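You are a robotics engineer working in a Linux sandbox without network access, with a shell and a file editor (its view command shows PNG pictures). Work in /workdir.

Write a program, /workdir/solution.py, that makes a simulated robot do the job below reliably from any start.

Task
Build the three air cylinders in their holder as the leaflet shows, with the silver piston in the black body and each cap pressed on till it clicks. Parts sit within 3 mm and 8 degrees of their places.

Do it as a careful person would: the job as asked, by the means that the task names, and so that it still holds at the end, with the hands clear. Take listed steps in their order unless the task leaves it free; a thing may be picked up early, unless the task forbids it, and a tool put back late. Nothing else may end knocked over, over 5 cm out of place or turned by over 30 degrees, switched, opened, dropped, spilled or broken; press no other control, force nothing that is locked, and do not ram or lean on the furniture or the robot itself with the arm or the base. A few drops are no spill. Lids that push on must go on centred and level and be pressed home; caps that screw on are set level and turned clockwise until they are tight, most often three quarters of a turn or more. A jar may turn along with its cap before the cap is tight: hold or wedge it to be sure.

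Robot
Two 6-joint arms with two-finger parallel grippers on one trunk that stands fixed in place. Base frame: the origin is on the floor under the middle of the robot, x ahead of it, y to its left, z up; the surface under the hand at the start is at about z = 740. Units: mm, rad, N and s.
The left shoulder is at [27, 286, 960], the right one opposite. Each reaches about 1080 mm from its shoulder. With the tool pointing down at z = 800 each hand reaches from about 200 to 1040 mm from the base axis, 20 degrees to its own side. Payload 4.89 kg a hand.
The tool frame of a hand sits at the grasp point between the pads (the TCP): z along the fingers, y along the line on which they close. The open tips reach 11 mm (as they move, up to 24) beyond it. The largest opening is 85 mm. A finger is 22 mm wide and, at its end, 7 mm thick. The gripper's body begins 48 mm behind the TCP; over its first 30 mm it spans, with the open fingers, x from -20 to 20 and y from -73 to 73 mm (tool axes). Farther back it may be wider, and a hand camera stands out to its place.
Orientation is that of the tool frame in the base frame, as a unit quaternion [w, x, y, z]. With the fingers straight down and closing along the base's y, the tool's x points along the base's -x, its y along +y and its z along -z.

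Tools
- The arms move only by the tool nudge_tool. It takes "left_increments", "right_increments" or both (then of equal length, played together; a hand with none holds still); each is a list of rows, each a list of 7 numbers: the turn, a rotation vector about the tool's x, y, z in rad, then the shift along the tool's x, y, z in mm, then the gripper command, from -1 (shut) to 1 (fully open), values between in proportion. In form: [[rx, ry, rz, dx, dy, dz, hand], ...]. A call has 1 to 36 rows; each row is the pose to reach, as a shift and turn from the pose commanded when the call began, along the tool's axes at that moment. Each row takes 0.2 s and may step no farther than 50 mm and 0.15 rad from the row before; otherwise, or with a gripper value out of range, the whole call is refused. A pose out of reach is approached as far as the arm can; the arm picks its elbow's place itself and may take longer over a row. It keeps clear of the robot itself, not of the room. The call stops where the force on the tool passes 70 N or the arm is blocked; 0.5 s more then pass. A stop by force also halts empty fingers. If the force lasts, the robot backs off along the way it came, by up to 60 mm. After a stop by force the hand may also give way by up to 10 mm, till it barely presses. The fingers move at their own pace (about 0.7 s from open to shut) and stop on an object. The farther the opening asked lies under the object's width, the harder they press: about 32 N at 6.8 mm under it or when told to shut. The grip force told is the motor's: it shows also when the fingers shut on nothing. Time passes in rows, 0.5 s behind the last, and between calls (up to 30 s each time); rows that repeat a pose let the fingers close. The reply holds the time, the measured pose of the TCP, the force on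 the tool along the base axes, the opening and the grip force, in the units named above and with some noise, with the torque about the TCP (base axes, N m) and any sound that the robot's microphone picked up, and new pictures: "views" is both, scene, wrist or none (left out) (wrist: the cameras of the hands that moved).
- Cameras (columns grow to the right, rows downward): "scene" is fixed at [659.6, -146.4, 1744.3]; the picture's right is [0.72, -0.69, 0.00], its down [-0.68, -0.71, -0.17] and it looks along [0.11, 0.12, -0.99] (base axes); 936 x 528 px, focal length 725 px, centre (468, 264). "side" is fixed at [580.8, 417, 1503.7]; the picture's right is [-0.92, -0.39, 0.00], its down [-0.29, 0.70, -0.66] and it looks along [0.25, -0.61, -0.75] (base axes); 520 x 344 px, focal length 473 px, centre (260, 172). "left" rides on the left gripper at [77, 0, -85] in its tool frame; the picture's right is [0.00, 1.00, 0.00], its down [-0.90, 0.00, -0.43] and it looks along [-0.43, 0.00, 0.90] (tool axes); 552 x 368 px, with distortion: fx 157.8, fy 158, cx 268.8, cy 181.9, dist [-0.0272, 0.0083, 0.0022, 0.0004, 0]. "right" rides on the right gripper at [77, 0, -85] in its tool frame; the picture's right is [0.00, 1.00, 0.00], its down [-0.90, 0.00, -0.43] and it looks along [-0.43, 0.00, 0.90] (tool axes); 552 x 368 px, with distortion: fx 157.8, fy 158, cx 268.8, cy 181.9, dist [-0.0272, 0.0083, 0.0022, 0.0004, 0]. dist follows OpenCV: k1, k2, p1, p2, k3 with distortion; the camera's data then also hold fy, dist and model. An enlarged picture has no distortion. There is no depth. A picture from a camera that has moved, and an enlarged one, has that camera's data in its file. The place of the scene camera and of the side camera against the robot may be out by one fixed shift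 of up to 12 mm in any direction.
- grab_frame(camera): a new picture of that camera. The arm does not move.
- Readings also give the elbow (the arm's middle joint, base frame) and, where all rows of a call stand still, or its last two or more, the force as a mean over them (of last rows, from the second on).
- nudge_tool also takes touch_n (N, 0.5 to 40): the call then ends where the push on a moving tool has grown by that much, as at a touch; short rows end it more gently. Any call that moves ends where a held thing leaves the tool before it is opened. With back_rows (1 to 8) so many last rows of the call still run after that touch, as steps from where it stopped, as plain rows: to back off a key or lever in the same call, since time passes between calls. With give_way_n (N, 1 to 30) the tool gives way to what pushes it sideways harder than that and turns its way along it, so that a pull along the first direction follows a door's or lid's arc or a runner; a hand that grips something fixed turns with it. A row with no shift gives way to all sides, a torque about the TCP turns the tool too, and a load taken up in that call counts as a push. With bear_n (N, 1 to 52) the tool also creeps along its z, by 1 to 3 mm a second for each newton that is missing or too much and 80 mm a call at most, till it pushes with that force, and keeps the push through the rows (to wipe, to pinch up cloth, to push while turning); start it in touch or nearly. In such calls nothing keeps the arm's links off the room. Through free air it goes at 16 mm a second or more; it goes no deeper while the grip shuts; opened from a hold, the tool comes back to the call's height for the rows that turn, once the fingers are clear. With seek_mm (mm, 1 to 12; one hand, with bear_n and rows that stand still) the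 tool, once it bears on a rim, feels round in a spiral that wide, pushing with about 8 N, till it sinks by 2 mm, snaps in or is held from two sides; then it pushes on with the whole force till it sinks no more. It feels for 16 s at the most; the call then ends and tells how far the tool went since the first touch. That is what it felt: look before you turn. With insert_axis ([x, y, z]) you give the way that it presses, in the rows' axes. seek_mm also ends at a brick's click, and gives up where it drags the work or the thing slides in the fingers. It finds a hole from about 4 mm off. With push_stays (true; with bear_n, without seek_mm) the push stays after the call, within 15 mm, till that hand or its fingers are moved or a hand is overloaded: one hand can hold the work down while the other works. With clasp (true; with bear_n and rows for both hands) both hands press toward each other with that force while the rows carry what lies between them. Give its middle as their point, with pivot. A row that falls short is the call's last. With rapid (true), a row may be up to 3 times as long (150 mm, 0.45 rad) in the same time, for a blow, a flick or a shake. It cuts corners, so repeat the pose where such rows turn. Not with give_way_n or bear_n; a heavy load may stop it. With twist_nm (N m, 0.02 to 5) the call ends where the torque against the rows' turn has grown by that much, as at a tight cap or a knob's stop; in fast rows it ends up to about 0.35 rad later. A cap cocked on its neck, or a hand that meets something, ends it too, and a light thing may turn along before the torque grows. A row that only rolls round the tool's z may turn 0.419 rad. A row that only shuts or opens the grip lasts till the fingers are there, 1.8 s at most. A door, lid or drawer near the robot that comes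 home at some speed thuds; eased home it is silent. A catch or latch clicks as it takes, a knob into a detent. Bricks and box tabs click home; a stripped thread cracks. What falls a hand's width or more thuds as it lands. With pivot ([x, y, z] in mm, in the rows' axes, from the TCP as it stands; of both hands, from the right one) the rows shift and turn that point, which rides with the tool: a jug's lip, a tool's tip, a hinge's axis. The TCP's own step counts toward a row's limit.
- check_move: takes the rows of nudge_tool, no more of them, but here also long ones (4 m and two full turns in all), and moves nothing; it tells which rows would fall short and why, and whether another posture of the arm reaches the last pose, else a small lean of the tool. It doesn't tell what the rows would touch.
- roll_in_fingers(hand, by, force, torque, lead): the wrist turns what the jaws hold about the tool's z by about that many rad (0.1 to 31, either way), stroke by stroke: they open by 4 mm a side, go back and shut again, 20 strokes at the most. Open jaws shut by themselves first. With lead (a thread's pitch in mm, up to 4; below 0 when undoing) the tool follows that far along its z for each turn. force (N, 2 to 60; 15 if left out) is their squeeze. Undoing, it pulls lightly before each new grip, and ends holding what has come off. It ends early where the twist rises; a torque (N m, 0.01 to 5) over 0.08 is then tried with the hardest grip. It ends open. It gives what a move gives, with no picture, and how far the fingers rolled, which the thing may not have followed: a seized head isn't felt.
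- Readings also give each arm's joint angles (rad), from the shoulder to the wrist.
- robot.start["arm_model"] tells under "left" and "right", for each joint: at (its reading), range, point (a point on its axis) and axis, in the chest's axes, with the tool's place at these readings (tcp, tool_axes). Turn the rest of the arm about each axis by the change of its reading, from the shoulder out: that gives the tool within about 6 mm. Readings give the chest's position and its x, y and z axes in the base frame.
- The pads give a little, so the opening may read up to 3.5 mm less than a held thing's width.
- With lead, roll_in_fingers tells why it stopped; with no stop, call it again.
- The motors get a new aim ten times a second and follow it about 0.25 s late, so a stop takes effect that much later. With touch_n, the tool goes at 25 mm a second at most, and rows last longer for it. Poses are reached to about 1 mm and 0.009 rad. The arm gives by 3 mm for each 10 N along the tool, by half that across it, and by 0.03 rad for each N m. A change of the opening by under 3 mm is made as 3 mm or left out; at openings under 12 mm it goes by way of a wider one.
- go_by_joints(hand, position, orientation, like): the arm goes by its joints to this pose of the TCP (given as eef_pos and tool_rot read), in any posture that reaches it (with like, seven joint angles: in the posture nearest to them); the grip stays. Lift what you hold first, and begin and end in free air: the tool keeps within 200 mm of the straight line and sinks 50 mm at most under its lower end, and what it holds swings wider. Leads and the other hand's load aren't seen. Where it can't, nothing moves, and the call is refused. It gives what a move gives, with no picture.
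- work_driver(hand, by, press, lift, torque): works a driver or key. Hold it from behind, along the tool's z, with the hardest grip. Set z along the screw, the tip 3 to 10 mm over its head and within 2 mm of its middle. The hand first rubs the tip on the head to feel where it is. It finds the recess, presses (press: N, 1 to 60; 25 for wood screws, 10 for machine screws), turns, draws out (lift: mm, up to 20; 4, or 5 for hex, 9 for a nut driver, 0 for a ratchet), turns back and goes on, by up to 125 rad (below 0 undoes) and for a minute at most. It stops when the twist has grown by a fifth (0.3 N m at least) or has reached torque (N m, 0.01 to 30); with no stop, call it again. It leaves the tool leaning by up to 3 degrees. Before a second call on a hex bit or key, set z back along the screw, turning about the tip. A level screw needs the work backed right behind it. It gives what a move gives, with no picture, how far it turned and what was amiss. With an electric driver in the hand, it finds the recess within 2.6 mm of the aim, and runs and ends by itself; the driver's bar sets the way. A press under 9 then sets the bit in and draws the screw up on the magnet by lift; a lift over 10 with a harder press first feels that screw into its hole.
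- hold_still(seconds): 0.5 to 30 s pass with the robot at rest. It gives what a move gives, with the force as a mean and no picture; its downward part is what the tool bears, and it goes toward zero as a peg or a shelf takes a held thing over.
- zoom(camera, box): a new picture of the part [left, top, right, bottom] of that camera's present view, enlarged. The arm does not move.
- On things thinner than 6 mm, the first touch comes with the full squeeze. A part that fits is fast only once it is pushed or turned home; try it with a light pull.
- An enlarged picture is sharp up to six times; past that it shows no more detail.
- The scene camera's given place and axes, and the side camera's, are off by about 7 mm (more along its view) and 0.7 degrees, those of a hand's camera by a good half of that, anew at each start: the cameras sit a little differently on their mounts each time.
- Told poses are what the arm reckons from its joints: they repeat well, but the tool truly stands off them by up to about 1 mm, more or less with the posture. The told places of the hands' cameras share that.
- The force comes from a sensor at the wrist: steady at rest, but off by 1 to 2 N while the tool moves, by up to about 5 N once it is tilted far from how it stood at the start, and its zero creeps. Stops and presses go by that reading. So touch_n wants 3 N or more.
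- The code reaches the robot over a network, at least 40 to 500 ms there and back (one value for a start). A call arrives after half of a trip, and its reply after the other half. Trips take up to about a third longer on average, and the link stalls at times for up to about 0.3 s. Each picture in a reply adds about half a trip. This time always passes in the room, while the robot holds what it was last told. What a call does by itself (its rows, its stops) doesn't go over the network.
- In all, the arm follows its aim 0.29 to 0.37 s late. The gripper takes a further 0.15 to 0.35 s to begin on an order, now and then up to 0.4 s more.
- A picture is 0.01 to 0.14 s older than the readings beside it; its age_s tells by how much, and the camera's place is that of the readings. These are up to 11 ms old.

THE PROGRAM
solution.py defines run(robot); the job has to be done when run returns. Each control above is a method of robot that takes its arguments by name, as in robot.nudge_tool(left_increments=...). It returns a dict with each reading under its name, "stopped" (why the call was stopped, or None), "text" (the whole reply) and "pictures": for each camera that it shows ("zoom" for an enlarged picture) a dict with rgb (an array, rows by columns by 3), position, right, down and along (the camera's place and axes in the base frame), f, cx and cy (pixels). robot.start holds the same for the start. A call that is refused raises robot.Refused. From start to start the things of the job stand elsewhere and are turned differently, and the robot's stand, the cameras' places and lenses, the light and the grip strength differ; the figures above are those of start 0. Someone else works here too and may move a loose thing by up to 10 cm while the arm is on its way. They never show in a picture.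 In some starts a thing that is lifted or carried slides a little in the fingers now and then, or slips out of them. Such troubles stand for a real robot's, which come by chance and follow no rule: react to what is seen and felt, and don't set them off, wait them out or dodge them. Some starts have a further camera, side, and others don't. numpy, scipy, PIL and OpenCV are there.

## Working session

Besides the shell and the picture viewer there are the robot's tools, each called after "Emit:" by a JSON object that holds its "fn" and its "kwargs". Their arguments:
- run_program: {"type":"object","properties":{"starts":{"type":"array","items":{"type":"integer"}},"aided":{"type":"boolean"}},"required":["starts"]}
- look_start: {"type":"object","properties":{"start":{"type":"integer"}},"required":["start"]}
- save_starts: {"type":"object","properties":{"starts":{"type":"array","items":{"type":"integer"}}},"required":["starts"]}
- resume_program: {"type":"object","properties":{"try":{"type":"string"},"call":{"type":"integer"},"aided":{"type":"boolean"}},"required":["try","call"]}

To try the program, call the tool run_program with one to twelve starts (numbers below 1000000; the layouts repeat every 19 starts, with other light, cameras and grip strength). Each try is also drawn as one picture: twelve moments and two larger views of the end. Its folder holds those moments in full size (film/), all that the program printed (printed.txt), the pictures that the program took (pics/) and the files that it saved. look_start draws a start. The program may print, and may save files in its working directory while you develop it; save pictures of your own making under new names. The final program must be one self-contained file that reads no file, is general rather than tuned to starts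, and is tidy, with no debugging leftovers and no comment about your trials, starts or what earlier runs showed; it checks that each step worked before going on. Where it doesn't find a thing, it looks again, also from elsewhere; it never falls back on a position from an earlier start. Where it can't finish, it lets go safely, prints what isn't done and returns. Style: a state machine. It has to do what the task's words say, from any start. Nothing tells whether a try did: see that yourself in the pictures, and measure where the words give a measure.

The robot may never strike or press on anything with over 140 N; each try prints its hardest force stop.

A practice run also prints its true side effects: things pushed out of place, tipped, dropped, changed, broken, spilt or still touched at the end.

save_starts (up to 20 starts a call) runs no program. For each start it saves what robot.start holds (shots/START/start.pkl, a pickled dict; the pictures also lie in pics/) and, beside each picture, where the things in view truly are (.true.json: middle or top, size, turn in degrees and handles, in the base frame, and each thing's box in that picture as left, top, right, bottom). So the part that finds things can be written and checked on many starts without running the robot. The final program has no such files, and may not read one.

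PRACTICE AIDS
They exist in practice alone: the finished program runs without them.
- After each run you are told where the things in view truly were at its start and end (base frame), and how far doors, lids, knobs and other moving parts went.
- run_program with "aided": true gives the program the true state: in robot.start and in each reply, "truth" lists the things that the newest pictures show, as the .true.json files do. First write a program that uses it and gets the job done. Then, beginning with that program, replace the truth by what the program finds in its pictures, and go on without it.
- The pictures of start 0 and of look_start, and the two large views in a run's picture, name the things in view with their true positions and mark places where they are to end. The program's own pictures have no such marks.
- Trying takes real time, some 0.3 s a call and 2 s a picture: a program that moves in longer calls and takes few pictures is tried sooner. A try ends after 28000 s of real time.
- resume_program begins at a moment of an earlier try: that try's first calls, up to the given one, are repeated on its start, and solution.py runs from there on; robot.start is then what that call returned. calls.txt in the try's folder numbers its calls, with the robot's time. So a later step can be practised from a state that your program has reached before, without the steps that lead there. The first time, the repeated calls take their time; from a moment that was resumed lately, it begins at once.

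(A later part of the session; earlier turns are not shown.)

```bash
cd /workdir; ls; wc -l src/*.py src_v2/*.py; cat src/a_vision.py
```

```text
dev
out
pics
runs
shots
solution.py
src
src_v1
src_v2
start0
   680 src/a_vision.py
   212 src/b_arm.py
   593 src/c_job.py
   644 src_v2/a_vision.py
   212 src_v2/b_arm.py
   593 src_v2/c_job.py
  2934 total
"""Builds three air cylinders in their holder: bodies, pistons, springs, caps.

The scene camera gives a rough map. Each hand camera is calibrated on the holder's rings and then
measures the parts on the table, in the fingers and in the holder by fitting their outlines.
Lengths are in mm, angles in rad, forces in N; places are in the base frame unless said otherwise.
"""

import functools
import itertools
import math
from dataclasses import dataclass, replace
from enum import Enum, auto

import cv2
import numpy as np
from scipy import ndimage
from scipy.optimize import least_squares
from scipy.spatial.transform import Rotation

AHEAD, LEFT, UP = np.eye(3)
TABLE_Z = 740.0
WORK_AREA = np.array([[560.0, -720.0], [1100.0, 420.0]])


# ------------------------------------------------------------------------------------ geometry

def unit(v):
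    v = np.asarray(v, float)
    return v / np.maximum(np.linalg.norm(v, axis=-1, keepdims=True), 1e-9)


def turn(rotvec):
    return Rotation.from_rotvec(rotvec).as_matrix()


def wrapped(angle):
    return (angle + math.pi) % (2 * math.pi) - math.pi


def at_height(point, z):
    return np.array([point[0], point[1], z])


def circle(count):
    angles = (np.arange(count) + 0.5) * 2 * math.pi / count
    return np.stack([np.cos(angles), np.sin(angles), 0 * angles], 1)


def grid(*axes):
    return np.stack(np.meshgrid(*axes, indexing="ij"), -1).astype(float)


def spread(radius, step):
    count = round(radius / step)
    return np.arange(-count, count + 1) * step


def tool_axes(yaw, lean=0.0):
    """Fingers down, camera behind them, their tips swung forward by lean."""
    return turn(UP * yaw) @ turn(-LEFT * lean) @ np.diag([-1.0, 1.0, -1.0])


def tip_reach(gap):
    """How far the fingertips stand beyond the TCP."""
    return float(np.interp(gap, [0, 14, 30, 40, 50, 60, 85], [24.4, 24.4, 23.5, 22.5, 21.0, 18.9, 11.2]))


def finger_boxes(gap):
    """Pads, brackets, links and housing as (low corner, high corner) in the tool frame."""
    inner, tip = gap / 2, tip_reach(gap)
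    half = np.array([[(-11.5, inner - 0.8, -20), (11.5, inner + 8, tip + 0.7)],
                     [(-9, inner + 5, -40), (9, inner + 15, tip - 7)],
                     [(-15, inner - 0.8, -70), (15, inner + 38, tip - 35)],
                     [(-25, 0, -200), (25, 75, -45)]])
    return np.concatenate([half, half * [1, -1, 1]])


# ----------------------------------------------------------------------------------- the parts

@dataclass(frozen=True, eq=False)
class Kind:
    """A round part. Heights count from its foot."""
    name: str
    paint: str
    radius: float
    height: float
    solids: tuple           # (inner radius, outer radius, from, to): what blocks the view
    rims: tuple             # (radius, height) of the circular edges
    walls: tuple            # (radius, from, to) of the cylinders that draw a silhouette
    blur: float = 0.08      # how far the edges in a picture stray from that outline
    grip_width: float = 0.0
    grip_height: float = 0.0    # lowest corner of the fingers
    entry_z: float = 0.0        # foot when it first meets its mate
    release_z: float = 0.0      # foot when the fingers can bring it no deeper
    home_z: float = 0.0         # foot in the finished cylinder
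    turning_grip: float = 0.0   # where the fingers take it when it has fallen over
    lying_tilt: float = math.pi / 2


def body_kind(paint, bore):
    return Kind(f"{paint} body", paint, 20, 25,
                solids=((16.8, 19.4, 0.5, 24.5), (bore + 1, 19.4, 0.5, 20.7), (0, 19.4, 0.6, 4)),
                rims=((20, 0.5), (20, 24.4), (16, 24.4), (bore, 20)), walls=((20, 0.5, 24.4),),
                grip_width=40, grip_height=12.5, entry_z=759, release_z=750, home_z=750, turning_grip=19)


def piston_kind(paint, head):
    return Kind(f"{paint} piston", paint, head, 40,
                solids=((0, head - 0.4, 0.4, 5.7), (0, 4.7, 5, 37), (0, 3.9, 36, 39.8)),
                rims=((head, 0.3), (head, 6), (4.1, 40)), walls=((5, 7, 37), (head, 0.5, 5.5)),
                grip_width=10, grip_height=24.5, entry_z=771, release_z=754, home_z=754, turning_grip=30,
                lying_tilt=math.pi / 2 + (head - 5) / 35)


BODIES = (body_kind("red", 10.5), body_kind("black", 8.5), body_kind("silver", 10.5))
BLACK_PISTON, SILVER_PISTON = piston_kind("black", 10), piston_kind("silver", 8)
SPRING = Kind("spring", "wire", 7.3, 16, solids=((6.3, 6.9, 1.2, 14.7),),
              rims=((7.25, 1.0), (7.25, 14.9), (6.0, 14.9)), walls=((7.2, 1, 15),), blur=0.2,
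              grip_width=14.5, grip_height=6, entry_z=794, release_z=769, home_z=760, turning_grip=16)
CAP = Kind("cap", "blue", 20, 15, solids=((6.5, 19.2, 4.3, 14.7),),
           rims=((19.8, 15), (5.8, 14.5), (20, 4), (15.8, 0.4)), walls=((20, 4, 15),),
           grip_width=40, grip_height=6, entry_z=794, release_z=772.5, home_z=771, turning_grip=16)
COILS = replace(SPRING, rims=tuple((7.0, z) for z in np.linspace(0.9, 15.1, 9)), walls=(),
                solids=((5.5, 6.7, 0.6, 15.4),))
STACK = Kind("stack", "", 23, 45, solids=((0, 23, 0, 36), (0, 8, 0, 45)), rims=((23, 0),), walls=())
STRAY = Kind("stray thing", "", 15, 20, solids=((0, 15, 0, 20),), rims=((15, 0),), walls=())
RING = Kind("ring", "silver", 27, 9, solids=((21.5, 26.5, 0, 8),), rims=((20.58, 7.6), (26.98, 8.4)), walls=())
KINDS = (*BODIES, BLACK_PISTON, SILVER_PISTON, SPRING, CAP)


@dataclass(eq=False)
class Part:
    kind: Kind
    foot: np.ndarray
    axis: np.ndarray = None
    score: float = 0.0

    def __post_init__(self):
        self.axis = UP if self.axis is None else unit(self.axis)

    @property
    def centre(self):
        return self.foot + self.axis * self.kind.height / 2

    @property
    def tilt(self):
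        return math.atan2(math.hypot(*self.axis[:2]), self.axis[2])

    @property
    def lowest(self):
        slope = math.sin(self.tilt)
        return min(self.foot[2] + z * self.axis[2] - radius * slope for radius, z in self.kind.rims) - 0.4

    @property
    def highest(self):
        return self.centre[2] + (self.kind.height / 2 * abs(self.axis[2]) + self.kind.radius * math.sin(self.tilt))

    @property
    def stands(self):
        return self.tilt < 0.1 and self.foot[2] < TABLE_Z + 4

    @property
    def spine(self):
        return self.foot + np.linspace(0.1, 0.9, 5)[:, None] * self.kind.height * self.axis

    def overlaps(self, other):
        """Whether the two would pass through each other by more than a little."""
        return all(b.distance(a.spine).min() < min(solid[1] for solid in a.kind.solids) - 2.5
                   for a, b in ((self, other), (other, self)))

    def flipped(self):
        return replace(self, foot=self.foot + self.axis * self.kind.height, axis=-self.axis)

    def resting_at(self, point):
        """A copy with its centre over the point and its lowest edge at the point's height."""
        return self.moved(point - at_height(self.centre, self.lowest))

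    def moved(self, shift=0.0, rotation=np.eye(3)):
        """A copy, turned about its centre and shifted."""
        axis = rotation @ self.axis
        return replace(self, foot=self.centre + shift - axis * self.kind.height / 2, axis=axis)

    def distance(self, points):
        """From the points to the part with its holes filled; below zero inside it."""
        offset = points - self.foot
        along = offset @ self.axis
        across = np.linalg.norm(offset - along[..., None] * self.axis, axis=-1)
        return np.min([np.maximum(across - outer, np.maximum(low - along, along - high)) - 0.5
                       for _, outer, low, high in self.kind.solids], 0)

    def hides(self, points, eye):
        start, ray = points - self.foot, unit(eye - points)
        start_z, ray_z = start @ self.axis, ray @ self.axis
        ray_z = np.where(abs(ray_z) < 1e-6, 1e-6, ray_z)
        start, ray = start - start_z[:, None] * self.axis, ray - ray_z[:, None] * self.axis
        a, b, c = (ray * ray).sum(1) + 1e-12, (start * ray).sum(1), (start * start).sum(1)
        hidden = np.zeros(len(points), bool)
        for inner, outer, low, high in self.kind.solids:
            enter, leave = np.maximum(np.sort([(low - start_z) / ray_z, (high - start_z) / ray_z], 0), 0)
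            t = np.stack([enter, leave, np.clip(-b / a, enter, leave)])
            squares = (a * t + 2 * b) * t + c
            hidden |= (leave > enter) & (squares.min(0) < outer ** 2) & (squares.max(0) > inner ** 2)
        return hidden

    def frame(self, eye):
        """Own axes as rows: toward the eye, sideways, along the part."""
        side = unit(np.cross(self.axis, eye - self.foot + 1e-3))
        return np.stack([np.cross(side, self.axis), side, self.axis])

    def outline(self, view, step, others=()):
        """The edge points that the view shows, and their normals in the picture."""
        frame = self.frame(view.position)
        eye = frame @ (view.position - self.foot)
        points, tangents = [], []
        for radius, z in self.kind.rims:
            spokes = circle(max(12, int(2 * math.pi * radius / step)))
            points.append(radius * spokes + z * UP)
            tangents.append(np.cross(UP, spokes))
        for (radius, low, high), side in itertools.product(self.kind.walls, (1, -1)):
            if eye[0] > 1.2 * radius:
                count, cosine = int((high - low) * unit(eye)[0] / step), radius / eye[0]
                heights = np.linspace(low, high, count + 2)[1:-1, None]
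                points.append(radius * np.array([cosine, side * math.sqrt(1 - cosine ** 2), 0]) + heights * UP)
                tangents.append(np.tile(UP, (count, 1)))
        points, tangents = np.vstack(points) @ frame + self.foot, np.vstack(tangents) @ frame
        seen = view.shows(points, (self, *others))
        points, tangents = points[seen], tangents[seen]
        along = unit(view.project(points + 0.1 * tangents) - view.project(points))
        return points, np.stack([along[:, 1], -along[:, 0]], 1)

    def filling(self, view):
        """Points inside the part's material that the view covers."""
        points = np.vstack([circle(12) * (inner + outer) / 2 + z * UP
                            for inner, outer, low, high in self.kind.solids
                            for z in np.linspace(low, high, 5)[1:-1]])
        points = points @ self.frame(view.position) + self.foot
        return points[view.shows(points)]


@dataclass
class Holder:
    """The plate with three rings; seat 0 is the left one."""
    x: float
    y: float
    yaw: float
    PITCH = 70.0
    FLOOR_Z = 750.0
    RIM_Z = 758.4

    @property
    def centre(self):
        return np.array([self.x, self.y, self.FLOOR_Z])

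    def ring(self, seat):
        return Part(RING, self.centre + turn(UP * self.yaw) @ LEFT * self.PITCH * (1 - seat))

    def rings(self):
        return [self.ring(seat) for seat in range(3)]

    def outside(self, points):
        """Level distance from the plate and its two screw tabs."""
        local = abs((points - self.centre) @ turn(UP * self.yaw))[..., :2]
        return np.minimum((local - [36, 112]).max(-1), (local - [14, 137]).max(-1))

    def distance(self, points):
        plate = np.maximum(self.outside(points), points[..., 2] - self.FLOOR_Z - 1)
        return np.min([plate] + [ring.distance(points) for ring in self.rings()], 0)


@dataclass
class Leaflet:
    """An A3 card that leans back, given by the middle of its lower edge."""
    x: float
    y: float
    yaw: float
    HALF_WIDTH = 210.0
    LEAN = 0.52

    @property
    def axes(self):
        """Columns: into the card, to the left, up its face."""
        return turn(UP * self.yaw) @ turn(LEFT * self.LEAN)

    def local(self, points):
        return (points - [self.x, self.y, TABLE_Z]) @ self.axes

    def distance(self, points):
        """To the card and the space behind it."""
        local = self.local(points)
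        return np.maximum(-local[..., 0], abs(local[..., 1]) - self.HALF_WIDTH)

    def hides(self, points, eye):
        points, eye = self.local(points), self.local(eye)
        crossing = eye + (points - eye) * (eye[0] / (eye[0] - points[..., :1]))
        return (points[..., 0] > 0) & (abs(crossing[..., 1]) < self.HALF_WIDTH) & (crossing[..., 2] > 0)


# -------------------------------------------------------------------------------------- vision

OPPONENT_COLOURS = np.array([[0.58, 0.58, 0.58], [1.6, -1.6, 0.0], [0.6, 0.6, -1.2]], np.float32)
FAINT_EDGE = 0.05


def sample(image, pixels):
    pixels = np.asarray(pixels, np.float32)
    if pixels.size == 0:
        return np.zeros(pixels.shape[:-1] + image.shape[2:], image.dtype)
    values = cv2.remap(image, pixels.reshape(-1, pixels.shape[-2], 2), None, cv2.INTER_LINEAR,
                       borderMode=cv2.BORDER_REPLICATE)
    return values.reshape(pixels.shape[:-1] + image.shape[2:])


def opponent(rgb):
    return np.sqrt(rgb.astype(np.float32) + 4) @ OPPONENT_COLOURS.T


def edge_tensor(image, sigma):
    """Per pixel: the edge energy, and its share in the two doubled-angle directions."""
    image = cv2.GaussianBlur(image, (0, 0), sigma)
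    gx, gy = (cv2.Sobel(image, -1, *order) * (sigma / 8) for order in ((1, 0), (0, 1)))
    return np.dstack([(gx * gx + gy * gy).sum(2), (gx * gx - gy * gy).sum(2), 2 * (gx * gy).sum(2)])


def aligned(tensor, normals):
    """Edge energy across the normals less that along them."""
    return (tensor[..., 1] * (normals[:, 0] ** 2 - normals[:, 1] ** 2)
            + tensor[..., 2] * 2 * normals[:, 0] * normals[:, 1])


def hue_of(rgb):
    return np.log((rgb[..., ::2] + 8.0) / (rgb[..., 1:2] + 8.0))


def has_hue(rgb, hue):
    return (abs(hue_of(rgb) - hue) < [0.11, 0.13]).all(-1)


class View:
    """A picture without distortion and the pose of its camera."""

    def __init__(self, picture, correction=np.zeros(6), hand=None):
        self.rgb, self.focal = picture["rgb"], picture["f"]
        self.middle = np.array([picture["cx"], picture["cy"]])
        self.told_position = np.array(picture["position"], float)
        axes = np.stack([picture["right"], picture["down"], picture["along"]], 1)
        self.told_axes = Rotation.from_matrix(axes).as_matrix()
        self.hand = hand
        self.tensors = {}
        self.grain = max(0.04, 1.3 * math.sqrt(np.percentile(self.tensor(1)[..., 0], 25)))
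        self.correct(correction)

    def correct(self, correction):
        """Applies a shift and a turn along the camera's own axes."""
        self.position = self.told_position + self.told_axes @ correction[:3]
        self.axes = self.told_axes @ turn(correction[3:])

    def project(self, points):
        local = (points - self.position) @ self.axes
        return local[..., :2] / np.maximum(local[..., 2:], 1e-3) * self.focal + self.middle
< truncated lines 378-402 >
...~((enter < leave) & (enter < 1) & (leave > 0))
        return seen


def search(part, views, shifts, blur, others=(), handicap=0.0):
    """The copy of the part, among those shifted so, whose outline lies best on edges; scored -1 to 1."""
    scores = np.zeros(len(shifts)) - handicap
    for view in views:
        points, normals = part.outline(view, 1.5, others)
        if len(points) >= 12:
            tensor = view.tensor(blur * view.pixels_per_mm(part.centre))
            tensor = sample(tensor, view.project(points + shifts[:, None]))
            scores += (aligned(tensor, normals) / (tensor[..., 0] + FAINT_EDGE ** 2)).mean(1) / len(views)
    return replace(part.moved(shifts[scores.argmax()]), score=float(scores.max()))


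def search_level(part, views, radius, step, others=()):
    shifts = grid(spread(radius, step), spread(radius, step), [0]).reshape(-1, 3)
    return search(part, views, shifts, step / 2, others, handicap=0.04 * np.linalg.norm(shifts, axis=1) / radius)


def nearest_edges(view, points, normals, span):
    """For each outline point the edge pixel across it, within about span mm, and the edge's strength."""
    scale = view.pixels_per_mm(points.mean(0))
    steps, pixels = spread(span * scale + 1, 0.5), view.project(points)
    tensor = sample(view.tensor(1), pixels + steps[:, None, None] * normals)
    energy = np.maximum(tensor[..., 0] + aligned(tensor, normals), 0) / 2
    strength = np.sqrt(energy)
    before, here, after = strength[:-2], strength[1:-1], strength[2:]
    peaks = (here >= before) & (here > after) & (energy > 0.72 * tensor[..., 0])[1:-1]
    merit = peaks * np.sqrt(here) * np.exp(-(steps[1:-1, None] / (span * scale)) ** 2)
    best = merit.argmax(0), np.arange(len(points))
    curvature = np.minimum(before - 2 * here + after, -1e-9)[best]
    offset = steps[1:-1][best[0]] + 0.25 * np.clip((before - after)[best] / curvature, -1, 1)
    return pixels + offset[:, None] * normals, (peaks * here)[best]


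def softened(errors, tolerance):
    """Errors whose squares grow only in proportion beyond the tolerance."""
    return errors / (1 + (errors / tolerance) ** 2) ** 0.25


def refine(part, views, freedoms, others=()):
    """Fits the outline to the edges. Each row of freedoms is a likely shift and turn of the part."""
    def posed(amounts):
        motion = amounts @ freedoms
        return part.moved(motion[:3], turn(motion[3:]))

    amounts = np.zeros(len(freedoms))
    for span in (1.2, 0.7, 0.5):
        now, matches = posed(amounts), []
        for view in views:
            points, normals = now.outline(view, 0.6, others)
            if len(points) >= 12:
                edges, strength = nearest_edges(view, points, normals, span)
                weights = strength / (strength + 3 * view.grain) / math.sqrt(len(points) / 10) / part.kind.blur
                matches.append((view, points - now.centre, normals, edges, weights))

        def misfit(change):
            motion, errors = change @ freedoms, [amounts + change]
            for view, spokes, normals, edges, weights in matches:
                pixels = view.project(spokes @ turn(motion[3:]).T + now.centre + motion[:3])
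                gaps = ((pixels - edges) * normals).sum(1) / view.pixels_per_mm(now.centre)
                errors.append(softened(gaps, span / 3) * weights)
            return np.concatenate(errors)

        amounts = amounts + least_squares(misfit, 0 * amounts).x
    return scored(posed(amounts), views, others)


def scored(part, views, others=()):
    """A copy whose score is the share of its outline that runs on sharp edges."""
    shares = []
    for view in views:
        points, normals = part.outline(view, 0.8, others)
        if len(points) < 12:
            shares.append(0.0)
            continue
        scale = view.pixels_per_mm(part.centre)
        slack = 0.4 + 0.6 / scale
        edges, strength = nearest_edges(view, points, normals, slack)
        near = np.linalg.norm(edges - view.project(points), axis=1) < slack * scale
        shares.append(np.mean(near * np.clip((strength - 1.8 * view.grain) / 0.1, 0, 1)))
    return replace(part, score=float(np.mean(shares)) * (1.2 if part.kind is SPRING else 1))


def shift_freedoms(level, upward):
    return np.diag([level, level, upward, 0, 0, 0])[:3]


def paint_share(part, view, ground):
    """How much of the part's area looks like its paint, next to a table of the colour ground; 0 to 1."""
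    points = part.filling(view)
    if len(points) < 8:
        return 0.0
    red, green, blue = (view.colours(points) + 4).T / (ground[:, None] + 4)
    is_red, is_blue = (red > 1.7 * green) & (red > 0.5), (blue > 1.8 * red) & (blue > 0.7)
    plain = ~is_red & ~is_blue
    dark = plain & (np.maximum(green, blue) < 0.42)
    busy = sample(view.tensor(1), view.project(points))[:, 0] > 0.35 ** 2
    metal = plain.mean() * min(1, 2 * np.mean(~dark))
    return float({"red": is_red.mean(), "blue": is_blue.mean(), "black": dark.mean(),
                  "silver": metal * min(1, 2.5 * np.mean(busy | (red > 1.06 * green))),
                  "wire": metal * min(1, 1.3 * busy.mean())}[part.kind.paint])


def find_holder(view, middle, half_size, step, yaws):
    """The best row of three bright rings whose centre lies in this area, and its contrast."""
    plane = grid(*(m + spread(h + 110, step) for m, h in zip(middle, half_size)), [Holder.RIM_Z])[:, :, 0]
    inside = (abs(plane[..., :2] - middle) <= half_size).all(-1)
    image = np.log(view.colours(plane)[..., 0] + 10)
    radii = np.linalg.norm(grid(spread(34, step), spread(34, step)), axis=-1)

    def band(inner, outer):
        kernel = ((radii >= inner) & (radii < outer)).astype(np.float32)
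        return cv2.filter2D(image, -1, kernel / kernel.sum())

    rings = band(21.5, 26.5) - np.maximum(band(0, 18), band(29, 33))
    found = []
    for yaw in yaws:
        pitch = Holder.PITCH / step * np.array([-math.sin(yaw), math.cos(yaw)])
        row = (rings + ndimage.shift(rings, pitch, order=1) + ndimage.shift(rings, -pitch, order=1))[inside] / 3
        found.append((Holder(*plane[inside][row.argmax(), :2], yaw), float(row.max())))
    return max(found, key=lambda pair: pair[1])


def find_leaflet(view, holder):
    """The card behind the holder, by the step from table to paper along its lower edge and corners."""
    width = Leaflet.HALF_WIDTH
    border = [(0, y, 0) for y in spread(width - 10, 20)]
    border += [(0, side * width, z) for side in (1, -1) for z in range(15, 100, 10)]
    inward = np.array([UP if z == 0 else -np.sign(y) * LEFT for _, y, z in border])
    places = grid(holder.x + np.arange(40, 260, 3), holder.y + spread(200, 4), [TABLE_Z]).reshape(-1, 1, 3)
    found = []
    for yaw in holder.yaw + spread(0.24, 0.02):
        axes = Leaflet(0, 0, yaw).axes
        paper, table = (np.log(view.colours(places + (border + side * 4 * inward) @ axes.T)[..., 0] + 10)
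                        for side in (1, -1))
        contrast = np.clip(paper - table, -0.4, 0.4).mean(1)
        found.append((contrast.max(), Leaflet(*places[contrast.argmax(), 0, :2], yaw)))
    return max(found, key=lambda pair: pair[0])[1]


def table_hue(view, holder):
    """The table's hue in this camera, taken next to the holder."""
    points = grid(holder.x + spread(80, 4), holder.y + spread(180, 4), [TABLE_Z]).reshape(-1, 3)
    points = points[view.shows(points) & (holder.outside(points) > 8)]
    return np.median(hue_of(view.colours(points)), 0)


def edge_map(view, earlier=None):
    """A millimetre grid just above the table where the view covers it, and the edges seen on it.

    With an earlier view from the same place, only the edges that have appeared since then.
    """
    plane = grid(np.arange(*WORK_AREA[:, 0]), np.arange(*WORK_AREA[:, 1]), [TABLE_Z + 12])[:, :, 0]
    seen = view.shows(plane[::4, ::4]).repeat(4, 0).repeat(4, 1)[:len(plane), :plane.shape[1]]
    crop = ndimage.find_objects(seen.astype(int))[0] if seen.any() else np.s_[:4, :4]
    image = opponent(view.colours(plane[crop]))
    tensor = edge_tensor(image, 1.5)
    if earlier is not None:
        change = edge_tensor(image - opponent(earlier.colours(plane[crop])), 1.5)
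        tensor = np.where(change[..., :1] < tensor[..., :1], change, tensor)
    return plane[crop], tensor * seen[crop][..., None]


def peaks(image, spacing, least):
    return (image == ndimage.maximum_filter(image, spacing)) & (image > least)


def round_spots(view):
    """Places where edges run round a small or a large circle, with that circle's radius."""
    plane, tensor = edge_map(view)
    flow = tensor[..., 1:] / (tensor[..., :1] + 4 * FAINT_EDGE ** 2)
    down, right = np.mgrid[-25:26, -25:26]
    spots = []
    for inner, outer in ((4, 10), (18, 22)):
        band = (np.hypot(down, right) >= inner) & (np.hypot(down, right) <= outer)
        kernel = band * np.exp(2j * np.arctan2(down, right)) / band.sum()
        roundness = cv2.filter2D(flow[..., 0], -1, kernel.real) + cv2.filter2D(flow[..., 1], -1, kernel.imag)
        spots += [(point, outer) for point in plane[peaks(roundness, 17, 0.12)]]
    return spots


def busy_spots(view, size, known, earlier=None):
    """Places where edges that the known parts do not explain crowd together on a patch of this radius."""
    plane, tensor = edge_map(view, earlier)
    busy = tensor[..., 0] / (tensor[..., 0] + 0.3 ** 2)
    strong = busy > 0.15
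    explained = np.zeros(strong.sum(), bool)
    for part, shift in itertools.product(known, circle(4) * 4):
        explained |= part.moved(shift).hides(plane[strong], view.position)
    strong[strong] = ~explained
    density = cv2.GaussianBlur(busy * strong, (0, 0), 0.7 * size)
    found = peaks(density, round(1.5 * size), 0.2 / size)
    return plane[found][np.argsort(-density[found])], np.sort(density[found])[::-1] * size


@dataclass
class Table:
    """The table as one camera sees it, with the things that stay on it."""
    hue: np.ndarray
    holder: Holder
    leaflet: Leaflet

    def colour(self, view, spot, radius):
        """The colour of the bare table round the spot; None if the spot is not on the table."""
        around = at_height(spot, TABLE_Z) + circle(48) * radius
        around = around[view.shows(around, [self.leaflet]) & (self.holder.outside(around) > 0)]
        colours = view.colours(around)
        bare = has_hue(colours, self.hue)
        if len(around) < 8 or bare.mean() < 0.4 or self.leaflet.hides(spot, view.position):
            return None
        return np.median(colours[bare], 0)

    def standing_parts(self, view):
        """Upright parts on the table, each with a score; overlapping readings are still included."""
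        found = []
        for spot, size in round_spots(view):
            ground = self.colour(view, spot, size + 14)
            if ground is None or self.holder.outside(spot) < 0:
                continue
            for kind in KINDS:
                if (kind.radius > 15) != (size > 15):
                    continue
                part = search_level(Part(kind, at_height(spot, TABLE_Z)), [view], 12, 2)
                whole = view.shows(part.foot + circle(8) * kind.radius).mean() > 0.7
                if whole and self.holder.outside(part.foot) > kind.radius - 10 and part.score > 0.15:
                    if paint_share(part, view, ground) > 0.3:
                        part = refine(search_level(part, [view], 1.5, 0.5), [view], shift_freedoms(2, 0.5))
                        found.append(replace(part, score=part.score * paint_share(part, view, ground)))
        return [part for part in found if part.score > 0.3]

    def part_at(self, kind, spot, views, others):
        """The part of this kind that lies or stands near the spot, in whatever attitude fits best."""
        grounds = [(view, self.colour(view, spot, 60)) for view in views]
        grounds = [(view, ground) for view, ground in grounds if ground is not None]
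        if not grounds:
            return Part(kind, spot)
        floors = [TABLE_Z]
        if self.holder.outside(spot) < kind.radius + 10:
            floors += [Holder.FLOOR_Z, Holder.RIM_Z]

        def painted(fit):
            return replace(fit, score=fit.score * max(paint_share(fit, *pair) for pair in grounds))

        def merit(fit):
            return evidence(fit, views, others) * (1.15 if fit.stands else 1)

        model = COILS if kind is SPRING else kind
        guesses = [search_level(Part(model, spot, axis).resting_at(at_height(spot, z)), views, 14, 2, others)
                   for axis, z in itertools.product(attitudes(model), floors)]
        guesses.sort(key=lambda guess: -evidence(guess, views, others, 0.1))
        fits = [painted(settle(guess, views, others)) for guess in guesses[:6]]
        if model is kind:
            fits.append(painted(settle(max(fits, key=merit).flipped(), views, others)))
        self.fits = fits
        best = replace(max(fits, key=merit), kind=kind)
        if best.tilt < 0.2 and best.lowest < TABLE_Z + 3:
            best = search_level(Part(kind, at_height(best.centre, TABLE_Z)), views, 2, 0.5, others)
            return painted(refine(best, views, shift_freedoms(2, 1), others))
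        return best


def attitudes(kind):
    """Directions of a part's axis; closest together where it lies flat."""
    rings = [(0, 1), (0.35, 7), (0.75, 12), (1.2, 16), (kind.lying_tilt, 32), (2.1, 14), (2.65, 8), (math.pi, 1)]
    for tilt, count in rings[:5] if kind is COILS else rings:
        yield from circle(count) * math.sin(tilt) + UP * math.cos(tilt)


def settle(part, views, others):
    """From a rough pose to the fitted one, free in place and tilt."""
    across = part.frame(views[0].position)[:2]
    for step, swing in ((1.5, 0.13), (0.7, 0.05)):
        shifts = grid(spread(2 * step, step), spread(2 * step, step), spread(3 * step, 1.5 * step)).reshape(-1, 3)
        part = max((search(part.moved(0, turn(tilt @ across)), views, shifts, step / 2, others,
                           handicap=0.1 * np.linalg.norm(tilt) + 0.004 * abs(shifts[:, 2]))
                    for tilt in grid(spread(swing, swing), spread(swing, swing)).reshape(-1, 2)),
                   key=lambda guess: guess.score)
    if part.kind is COILS:
        return part
    return refine(part, views, np.vstack([shift_freedoms(2, 2), np.c_[0 * across, 0.05 * across]]), others)


def evidence(part, views, others, chance=0.25):
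    """Grows with the length of outline that a reading explains better than chance would."""
    return (part.score - chance) * math.sqrt(sum(len(part.outline(view, 1, others)[0]) for view in views))


def best_readings(parts):
    """Of readings that overlap, the one that explains the most."""
    kept = []
    for part in sorted(parts, key=lambda p: -p.score * math.sqrt(p.kind.radius) * (p.score > 0.4) - p.score):
        if not any(part.overlaps(other) for other in kept):
            kept.append(part)
    return kept
```

```bash
cd /workdir; sed -n 322,356p src/a_vision.py; cat src/b_arm.py
```

```text
def aligned(tensor, normals):
    """Edge energy across the normals less that along them."""
    return (tensor[..., 1] * (normals[:, 0] ** 2 - normals[:, 1] ** 2)
            + tensor[..., 2] * 2 * normals[:, 0] * normals[:, 1])


def hue_of(rgb):
    return np.log((rgb[..., ::2] + 8.0) / (rgb[..., 1:2] + 8.0))


def has_hue(rgb, hue):
    return (abs(hue_of(rgb) - hue) < [0.11, 0.13]).all(-1)


class View:
    """A picture without distortion and the pose of its camera."""

    def __init__(self, picture, correction=np.zeros(6), hand=None):
        self.rgb, self.focal = picture["rgb"], picture["f"]
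        self.middle = np.array([picture["cx"], picture["cy"]])
        self.told_position = np.array(picture["position"], float)
        axes = np.stack([picture["right"], picture["down"], picture["along"]], 1)
        self.told_axes = Rotation.from_matrix(axes).as_matrix()
        self.hand = hand
        self.tensors = {}
        self.grain = max(0.04, 1.3 * math.sqrt(np.percentile(self.tensor(1)[..., 0], 25)))
        self.correct(correction)

    def correct(self, correction):
        """Applies a shift and a turn along the camera's own axes."""
        self.position = self.told_position + self.told_axes @ correction[:3]
        self.axes = self.told_axes @ turn(correction[3:])



def refine_camera(views, holder):
    """One correction for all these hand views of the rings, and the holder as that hand sees it."""
    def ring_feet(values):
        return np.array([ring.foot for ring in Holder(*values[6:]).rings()])

    def solve(values, matches, tolerance):
        def misfit(values):
            feet, errors = ring_feet(values), [values[:3] / 40, values[3:6] / 0.08]
            for view in views:
                view.correct(values[:6])
            for view, seat, points, normals, pixels, weights in matches:
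                errors.append(((view.project(feet[seat] + points) - pixels) * normals).sum(1) * weights)
            return np.concatenate(errors)

        values = least_squares(misfit, values, loss="soft_l1", f_scale=tolerance, x_scale="jac").x
        misfit(values)
        return values

    matches, middles = [], np.tile(UP * (Holder.RIM_Z - Holder.FLOOR_Z), (2, 1))
    for view in views:
        rough, _ = find_holder(view, holder.centre[:2], (30, 30), 1, holder.yaw + spread(0.04, 0.02))
        for seat, ring in enumerate(rough.rings()):
            ring = search_level(ring, [view], 6, 1)
            if ring.score > 0.25:
                matches.append((view, seat, middles, np.eye(2), view.project(ring.foot + middles), 1.0))
    values = solve(np.r_[np.zeros(6), holder.x, holder.y, holder.yaw], matches, 1.0)
    for span in (1.5, 0.9, 0.6, 0.5):
        matches = []
        for view, (seat, ring) in itertools.product(views, enumerate(Holder(*values[6:]).rings())):
            points, normals = ring.outline(view, 1.5)
            if len(points) >= 12:
                edges, strength = nearest_edges(view, points, normals, span)
                matches.append((view, seat, points - ring.foot, normals, edges, strength / (strength + 0.2)))
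        values = solve(values, matches, span / 2)
    return values[:6], Holder(*values[6:])


def fit_held(expected, view, side, others=()):
    """The part in the fingers, which may have slid along the pads or turned about the line between them."""
    forward = np.cross(side, UP)

    def fitted(part, level, upward, tilt):
        freedoms = [[*forward * level, 0, 0, 0], [*UP * upward, 0, 0, 0], [*side * 0.3, 0, 0, 0],
                    [0, 0, 0, *side * tilt]]
        return refine(part, [view], np.array(freedoms), others)

    steps = grid(spread(6, 1), spread(12, 1)).reshape(-1, 2)
    guesses = [search(expected.moved(0, turn(side * tilt)), [view], steps @ [forward, UP], 0.5, others,
                      handicap=0.2 * abs(tilt) + abs(steps) @ [0.025, 0.008]) for tilt in spread(0.56, 0.07)]
    steady = fitted(expected, 0.3, 0.4, 0.003)
    slid = fitted(max(guesses, key=lambda guess: guess.score), 1.0, 2.0, 0.06)
    return slid if slid.score > steady.score + 0.1 else steady


# ---------------------------------------------------------------------------------------- arms

class Setback(Exception):
    """Something did not go as planned; the job has to take stock again."""


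@dataclass(frozen=True, eq=False)
class Pose:
    position: np.ndarray
    yaw: float = 0.0
    lean: float = 0.0

    @property
    def axes(self):
        return tool_axes(self.yaw, self.lean)

    def shifted(self, shift):
        return replace(self, position=self.position + shift)

    def raised_to(self, z):
        return self.shifted(UP * max(0.0, z - self.position[2]))

    def steps_to(self, other, step):
        """Poses on the way to the other one, each within one row of the last."""
        count = max(1, math.ceil(np.linalg.norm(other.position - self.position) / step),
                    math.ceil(math.hypot(other.yaw - self.yaw, other.lean - self.lean) / 0.135))
        return [Pose(self.position + share * (other.position - self.position),
                     self.yaw + share * (other.yaw - self.yaw), self.lean + share * (other.lean - self.lean))
                for share in np.arange(1, count + 1) / count]


def in_tool_frame(part, hand):
    return replace(part, foot=(part.foot - hand.position) @ hand.axes, axis=part.axis @ hand.axes)


def in_base_frame(part, hand):
    return replace(part, foot=hand.axes @ part.foot + hand.position, axis=hand.axes @ part.axis)


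def righting_lean(held, tilt=0.0):
    """The lean of the hand at which the held part tips forward by tilt."""
    return wrapped(math.atan2(-held.axis[0], -held.axis[2]) - tilt)


def setting_pose(held, point, yaw, tilt=0.0):
    """The pose that rests the held part on the point, tipped forward by tilt."""
    pose = Pose(np.zeros(3), yaw, righting_lean(held, tilt))
    part = in_base_frame(held, pose)
    return pose.shifted(point - (part.foot if tilt == 0 else at_height(part.centre, part.lowest)))


@functools.cache
def hand_shape(gap):
    camera, wrist = [(55, -25, -125), (102, 25, -75)], [(-42, -42, -290), (42, 42, -100)]
    return np.vstack([grid(*(np.linspace(low, high, math.ceil(abs(high - low) / 12) + 1)
                             for low, high in box.T)).reshape(-1, 3)
                      for box in np.concatenate([finger_boxes(gap), [camera, wrist]])])


def hand_points(pose, gap):
    """Points in the fingers, the housing, the camera and the wrist."""
    return hand_shape(gap) @ pose.axes.T + pose.position


class Arm:
    FULL_STRETCH = 806.0
    HAND_LENGTH, WRIST_LENGTH, SIDE_STEP = 242.0, 100.0, 134.0
    FULL_GAP = 85.0
    MAX_TWIST = 2.5
    ROWS_PER_CALL = 21

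    def __init__(self, robot, side):
        self.robot, self.side, self.sign = robot, side, 1 if side == "left" else -1
        start = robot.start
        self.shoulder = np.add(start["chest position"], start["arm_model"][side]["point"][0])
        self.home = Pose(self.shoulder + [340, -90 * self.sign, 20])
        self.read(start)
        self.aim, self.aim_axes = Pose(self.position), self.axes
        self.opening, self.heard_click = self.FULL_GAP, False
        self.lens = start["pictures"][side]
        mounted = View(self.lens)
        self.camera_offset = (mounted.position - self.position) @ self.axes
        self.camera_axes = self.axes.T @ mounted.axes
        self.correction, self.table = np.zeros(6), None

    def read(self, reply):
        w, *xyz = reply[f"{self.side}_tool_rot"]
        self.position = np.array(reply[f"{self.side}_eef_pos"], float)
        self.axes = Rotation.from_quat([*xyz, w]).as_matrix()
        self.gap = reply[f"{self.side}_finger_gap"]

    def listen(self, reply):
        heard = " ".join(line for line in reply["text"].splitlines() if line.startswith("heard"))
        self.heard_click |= "snap" in heard or "click" in heard

    def bearing(self, point):
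        return math.atan2(point[1] - self.shoulder[1], point[0] - self.shoulder[0])

    def reaches(self, pose):
        fingers = pose.axes[:, 2]
        wrist = pose.position - self.HAND_LENGTH * fingers - self.shoulder
        offset = -self.SIDE_STEP * self.sign
        heading = math.atan2(wrist[1], wrist[0]) - math.asin(offset / math.hypot(*wrist[:2]))
        normal = np.array([-math.sin(heading), math.cos(heading), 0])
        stretch = wrist - offset * normal - self.WRIST_LENGTH * unit(np.cross(fingers, normal))
        return np.linalg.norm(stretch) <= self.FULL_STRETCH

    def play(self, poses, **options):
        """Runs the poses as rows. True if a touch, where one was asked for, ended them."""
        for first in range(0, len(poses), self.ROWS_PER_CALL):
            chunk = poses[first:first + self.ROWS_PER_CALL]
            rows = [[*Rotation.from_matrix(self.aim_axes.T @ pose.axes).as_rotvec().tolist(),
                     *((pose.position - self.aim.position) @ self.aim_axes).tolist(),
                     2 * self.opening / self.FULL_GAP - 1] for pose in chunk]
            reply = self.robot.nudge_tool(**{f"{self.side}_increments": rows}, **options)
            self.read(reply)
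            self.follow_aim(chunk, bool(reply["stopped"]))
            self.listen(reply)
            if reply["stopped"]:
                if not options:
                    raise Setback(reply["stopped"])
                return True
        return False

    def follow_aim(self, poses, stopped):
        """Rows count from the commanded pose, which is not told but lies close to the measured one."""
        aim = poses[-1]
        if stopped:
            aim = min([self.aim, *poses], key=lambda pose: np.linalg.norm(pose.position - self.position)
                      + 100 * np.linalg.norm(pose.axes - self.axes))
        self.aim = replace(aim, position=self.position + np.clip(aim.position - self.position, -0.6, 0.6))
        twist = Rotation.from_matrix(self.axes.T @ aim.axes).as_rotvec()
        self.aim_axes = self.axes @ turn(np.clip(twist, -0.007, 0.007))

    def move(self, *goals, step=45, **options):
        """Goes through the goals and comes to rest."""
        poses = [pose for last, goal in zip((self.aim, *goals), goals) for pose in last.steps_to(goal, step)]
        return self.play(poses + [goals[-1]], **options)

    def set_fingers(self, opening):
        self.opening = opening
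        self.play([self.aim])

    def press_down(self, force, **options):
        self.play([self.aim] * 8, bear_n=force, insert_axis=(-UP @ self.aim_axes).tolist(), **options)

    def look(self, point, half_height):
        """An enlarged picture of what lies within half_height mm of the point."""
        local = ((point - self.position) @ self.axes - self.camera_offset) @ self.camera_axes
        middle = local[:2] / local[2] * self.lens["f"] + [self.lens["cx"], self.lens["cy"]]
        size = np.array(self.lens["rgb"].shape[1::-1])
        half = size / 2 * np.clip(self.lens["f"] * half_height / local[2] / (size[1] / 2), 1 / 6, 0.8)
        middle = np.clip(middle, half, size - half)
        reply = self.robot.zoom(camera=self.side, box=[int(v) for v in (*(middle - half), *(middle + half))])
        self.listen(reply)
        return View(reply["pictures"]["zoom"], self.correction, (self.position, self.axes, self.gap))
```

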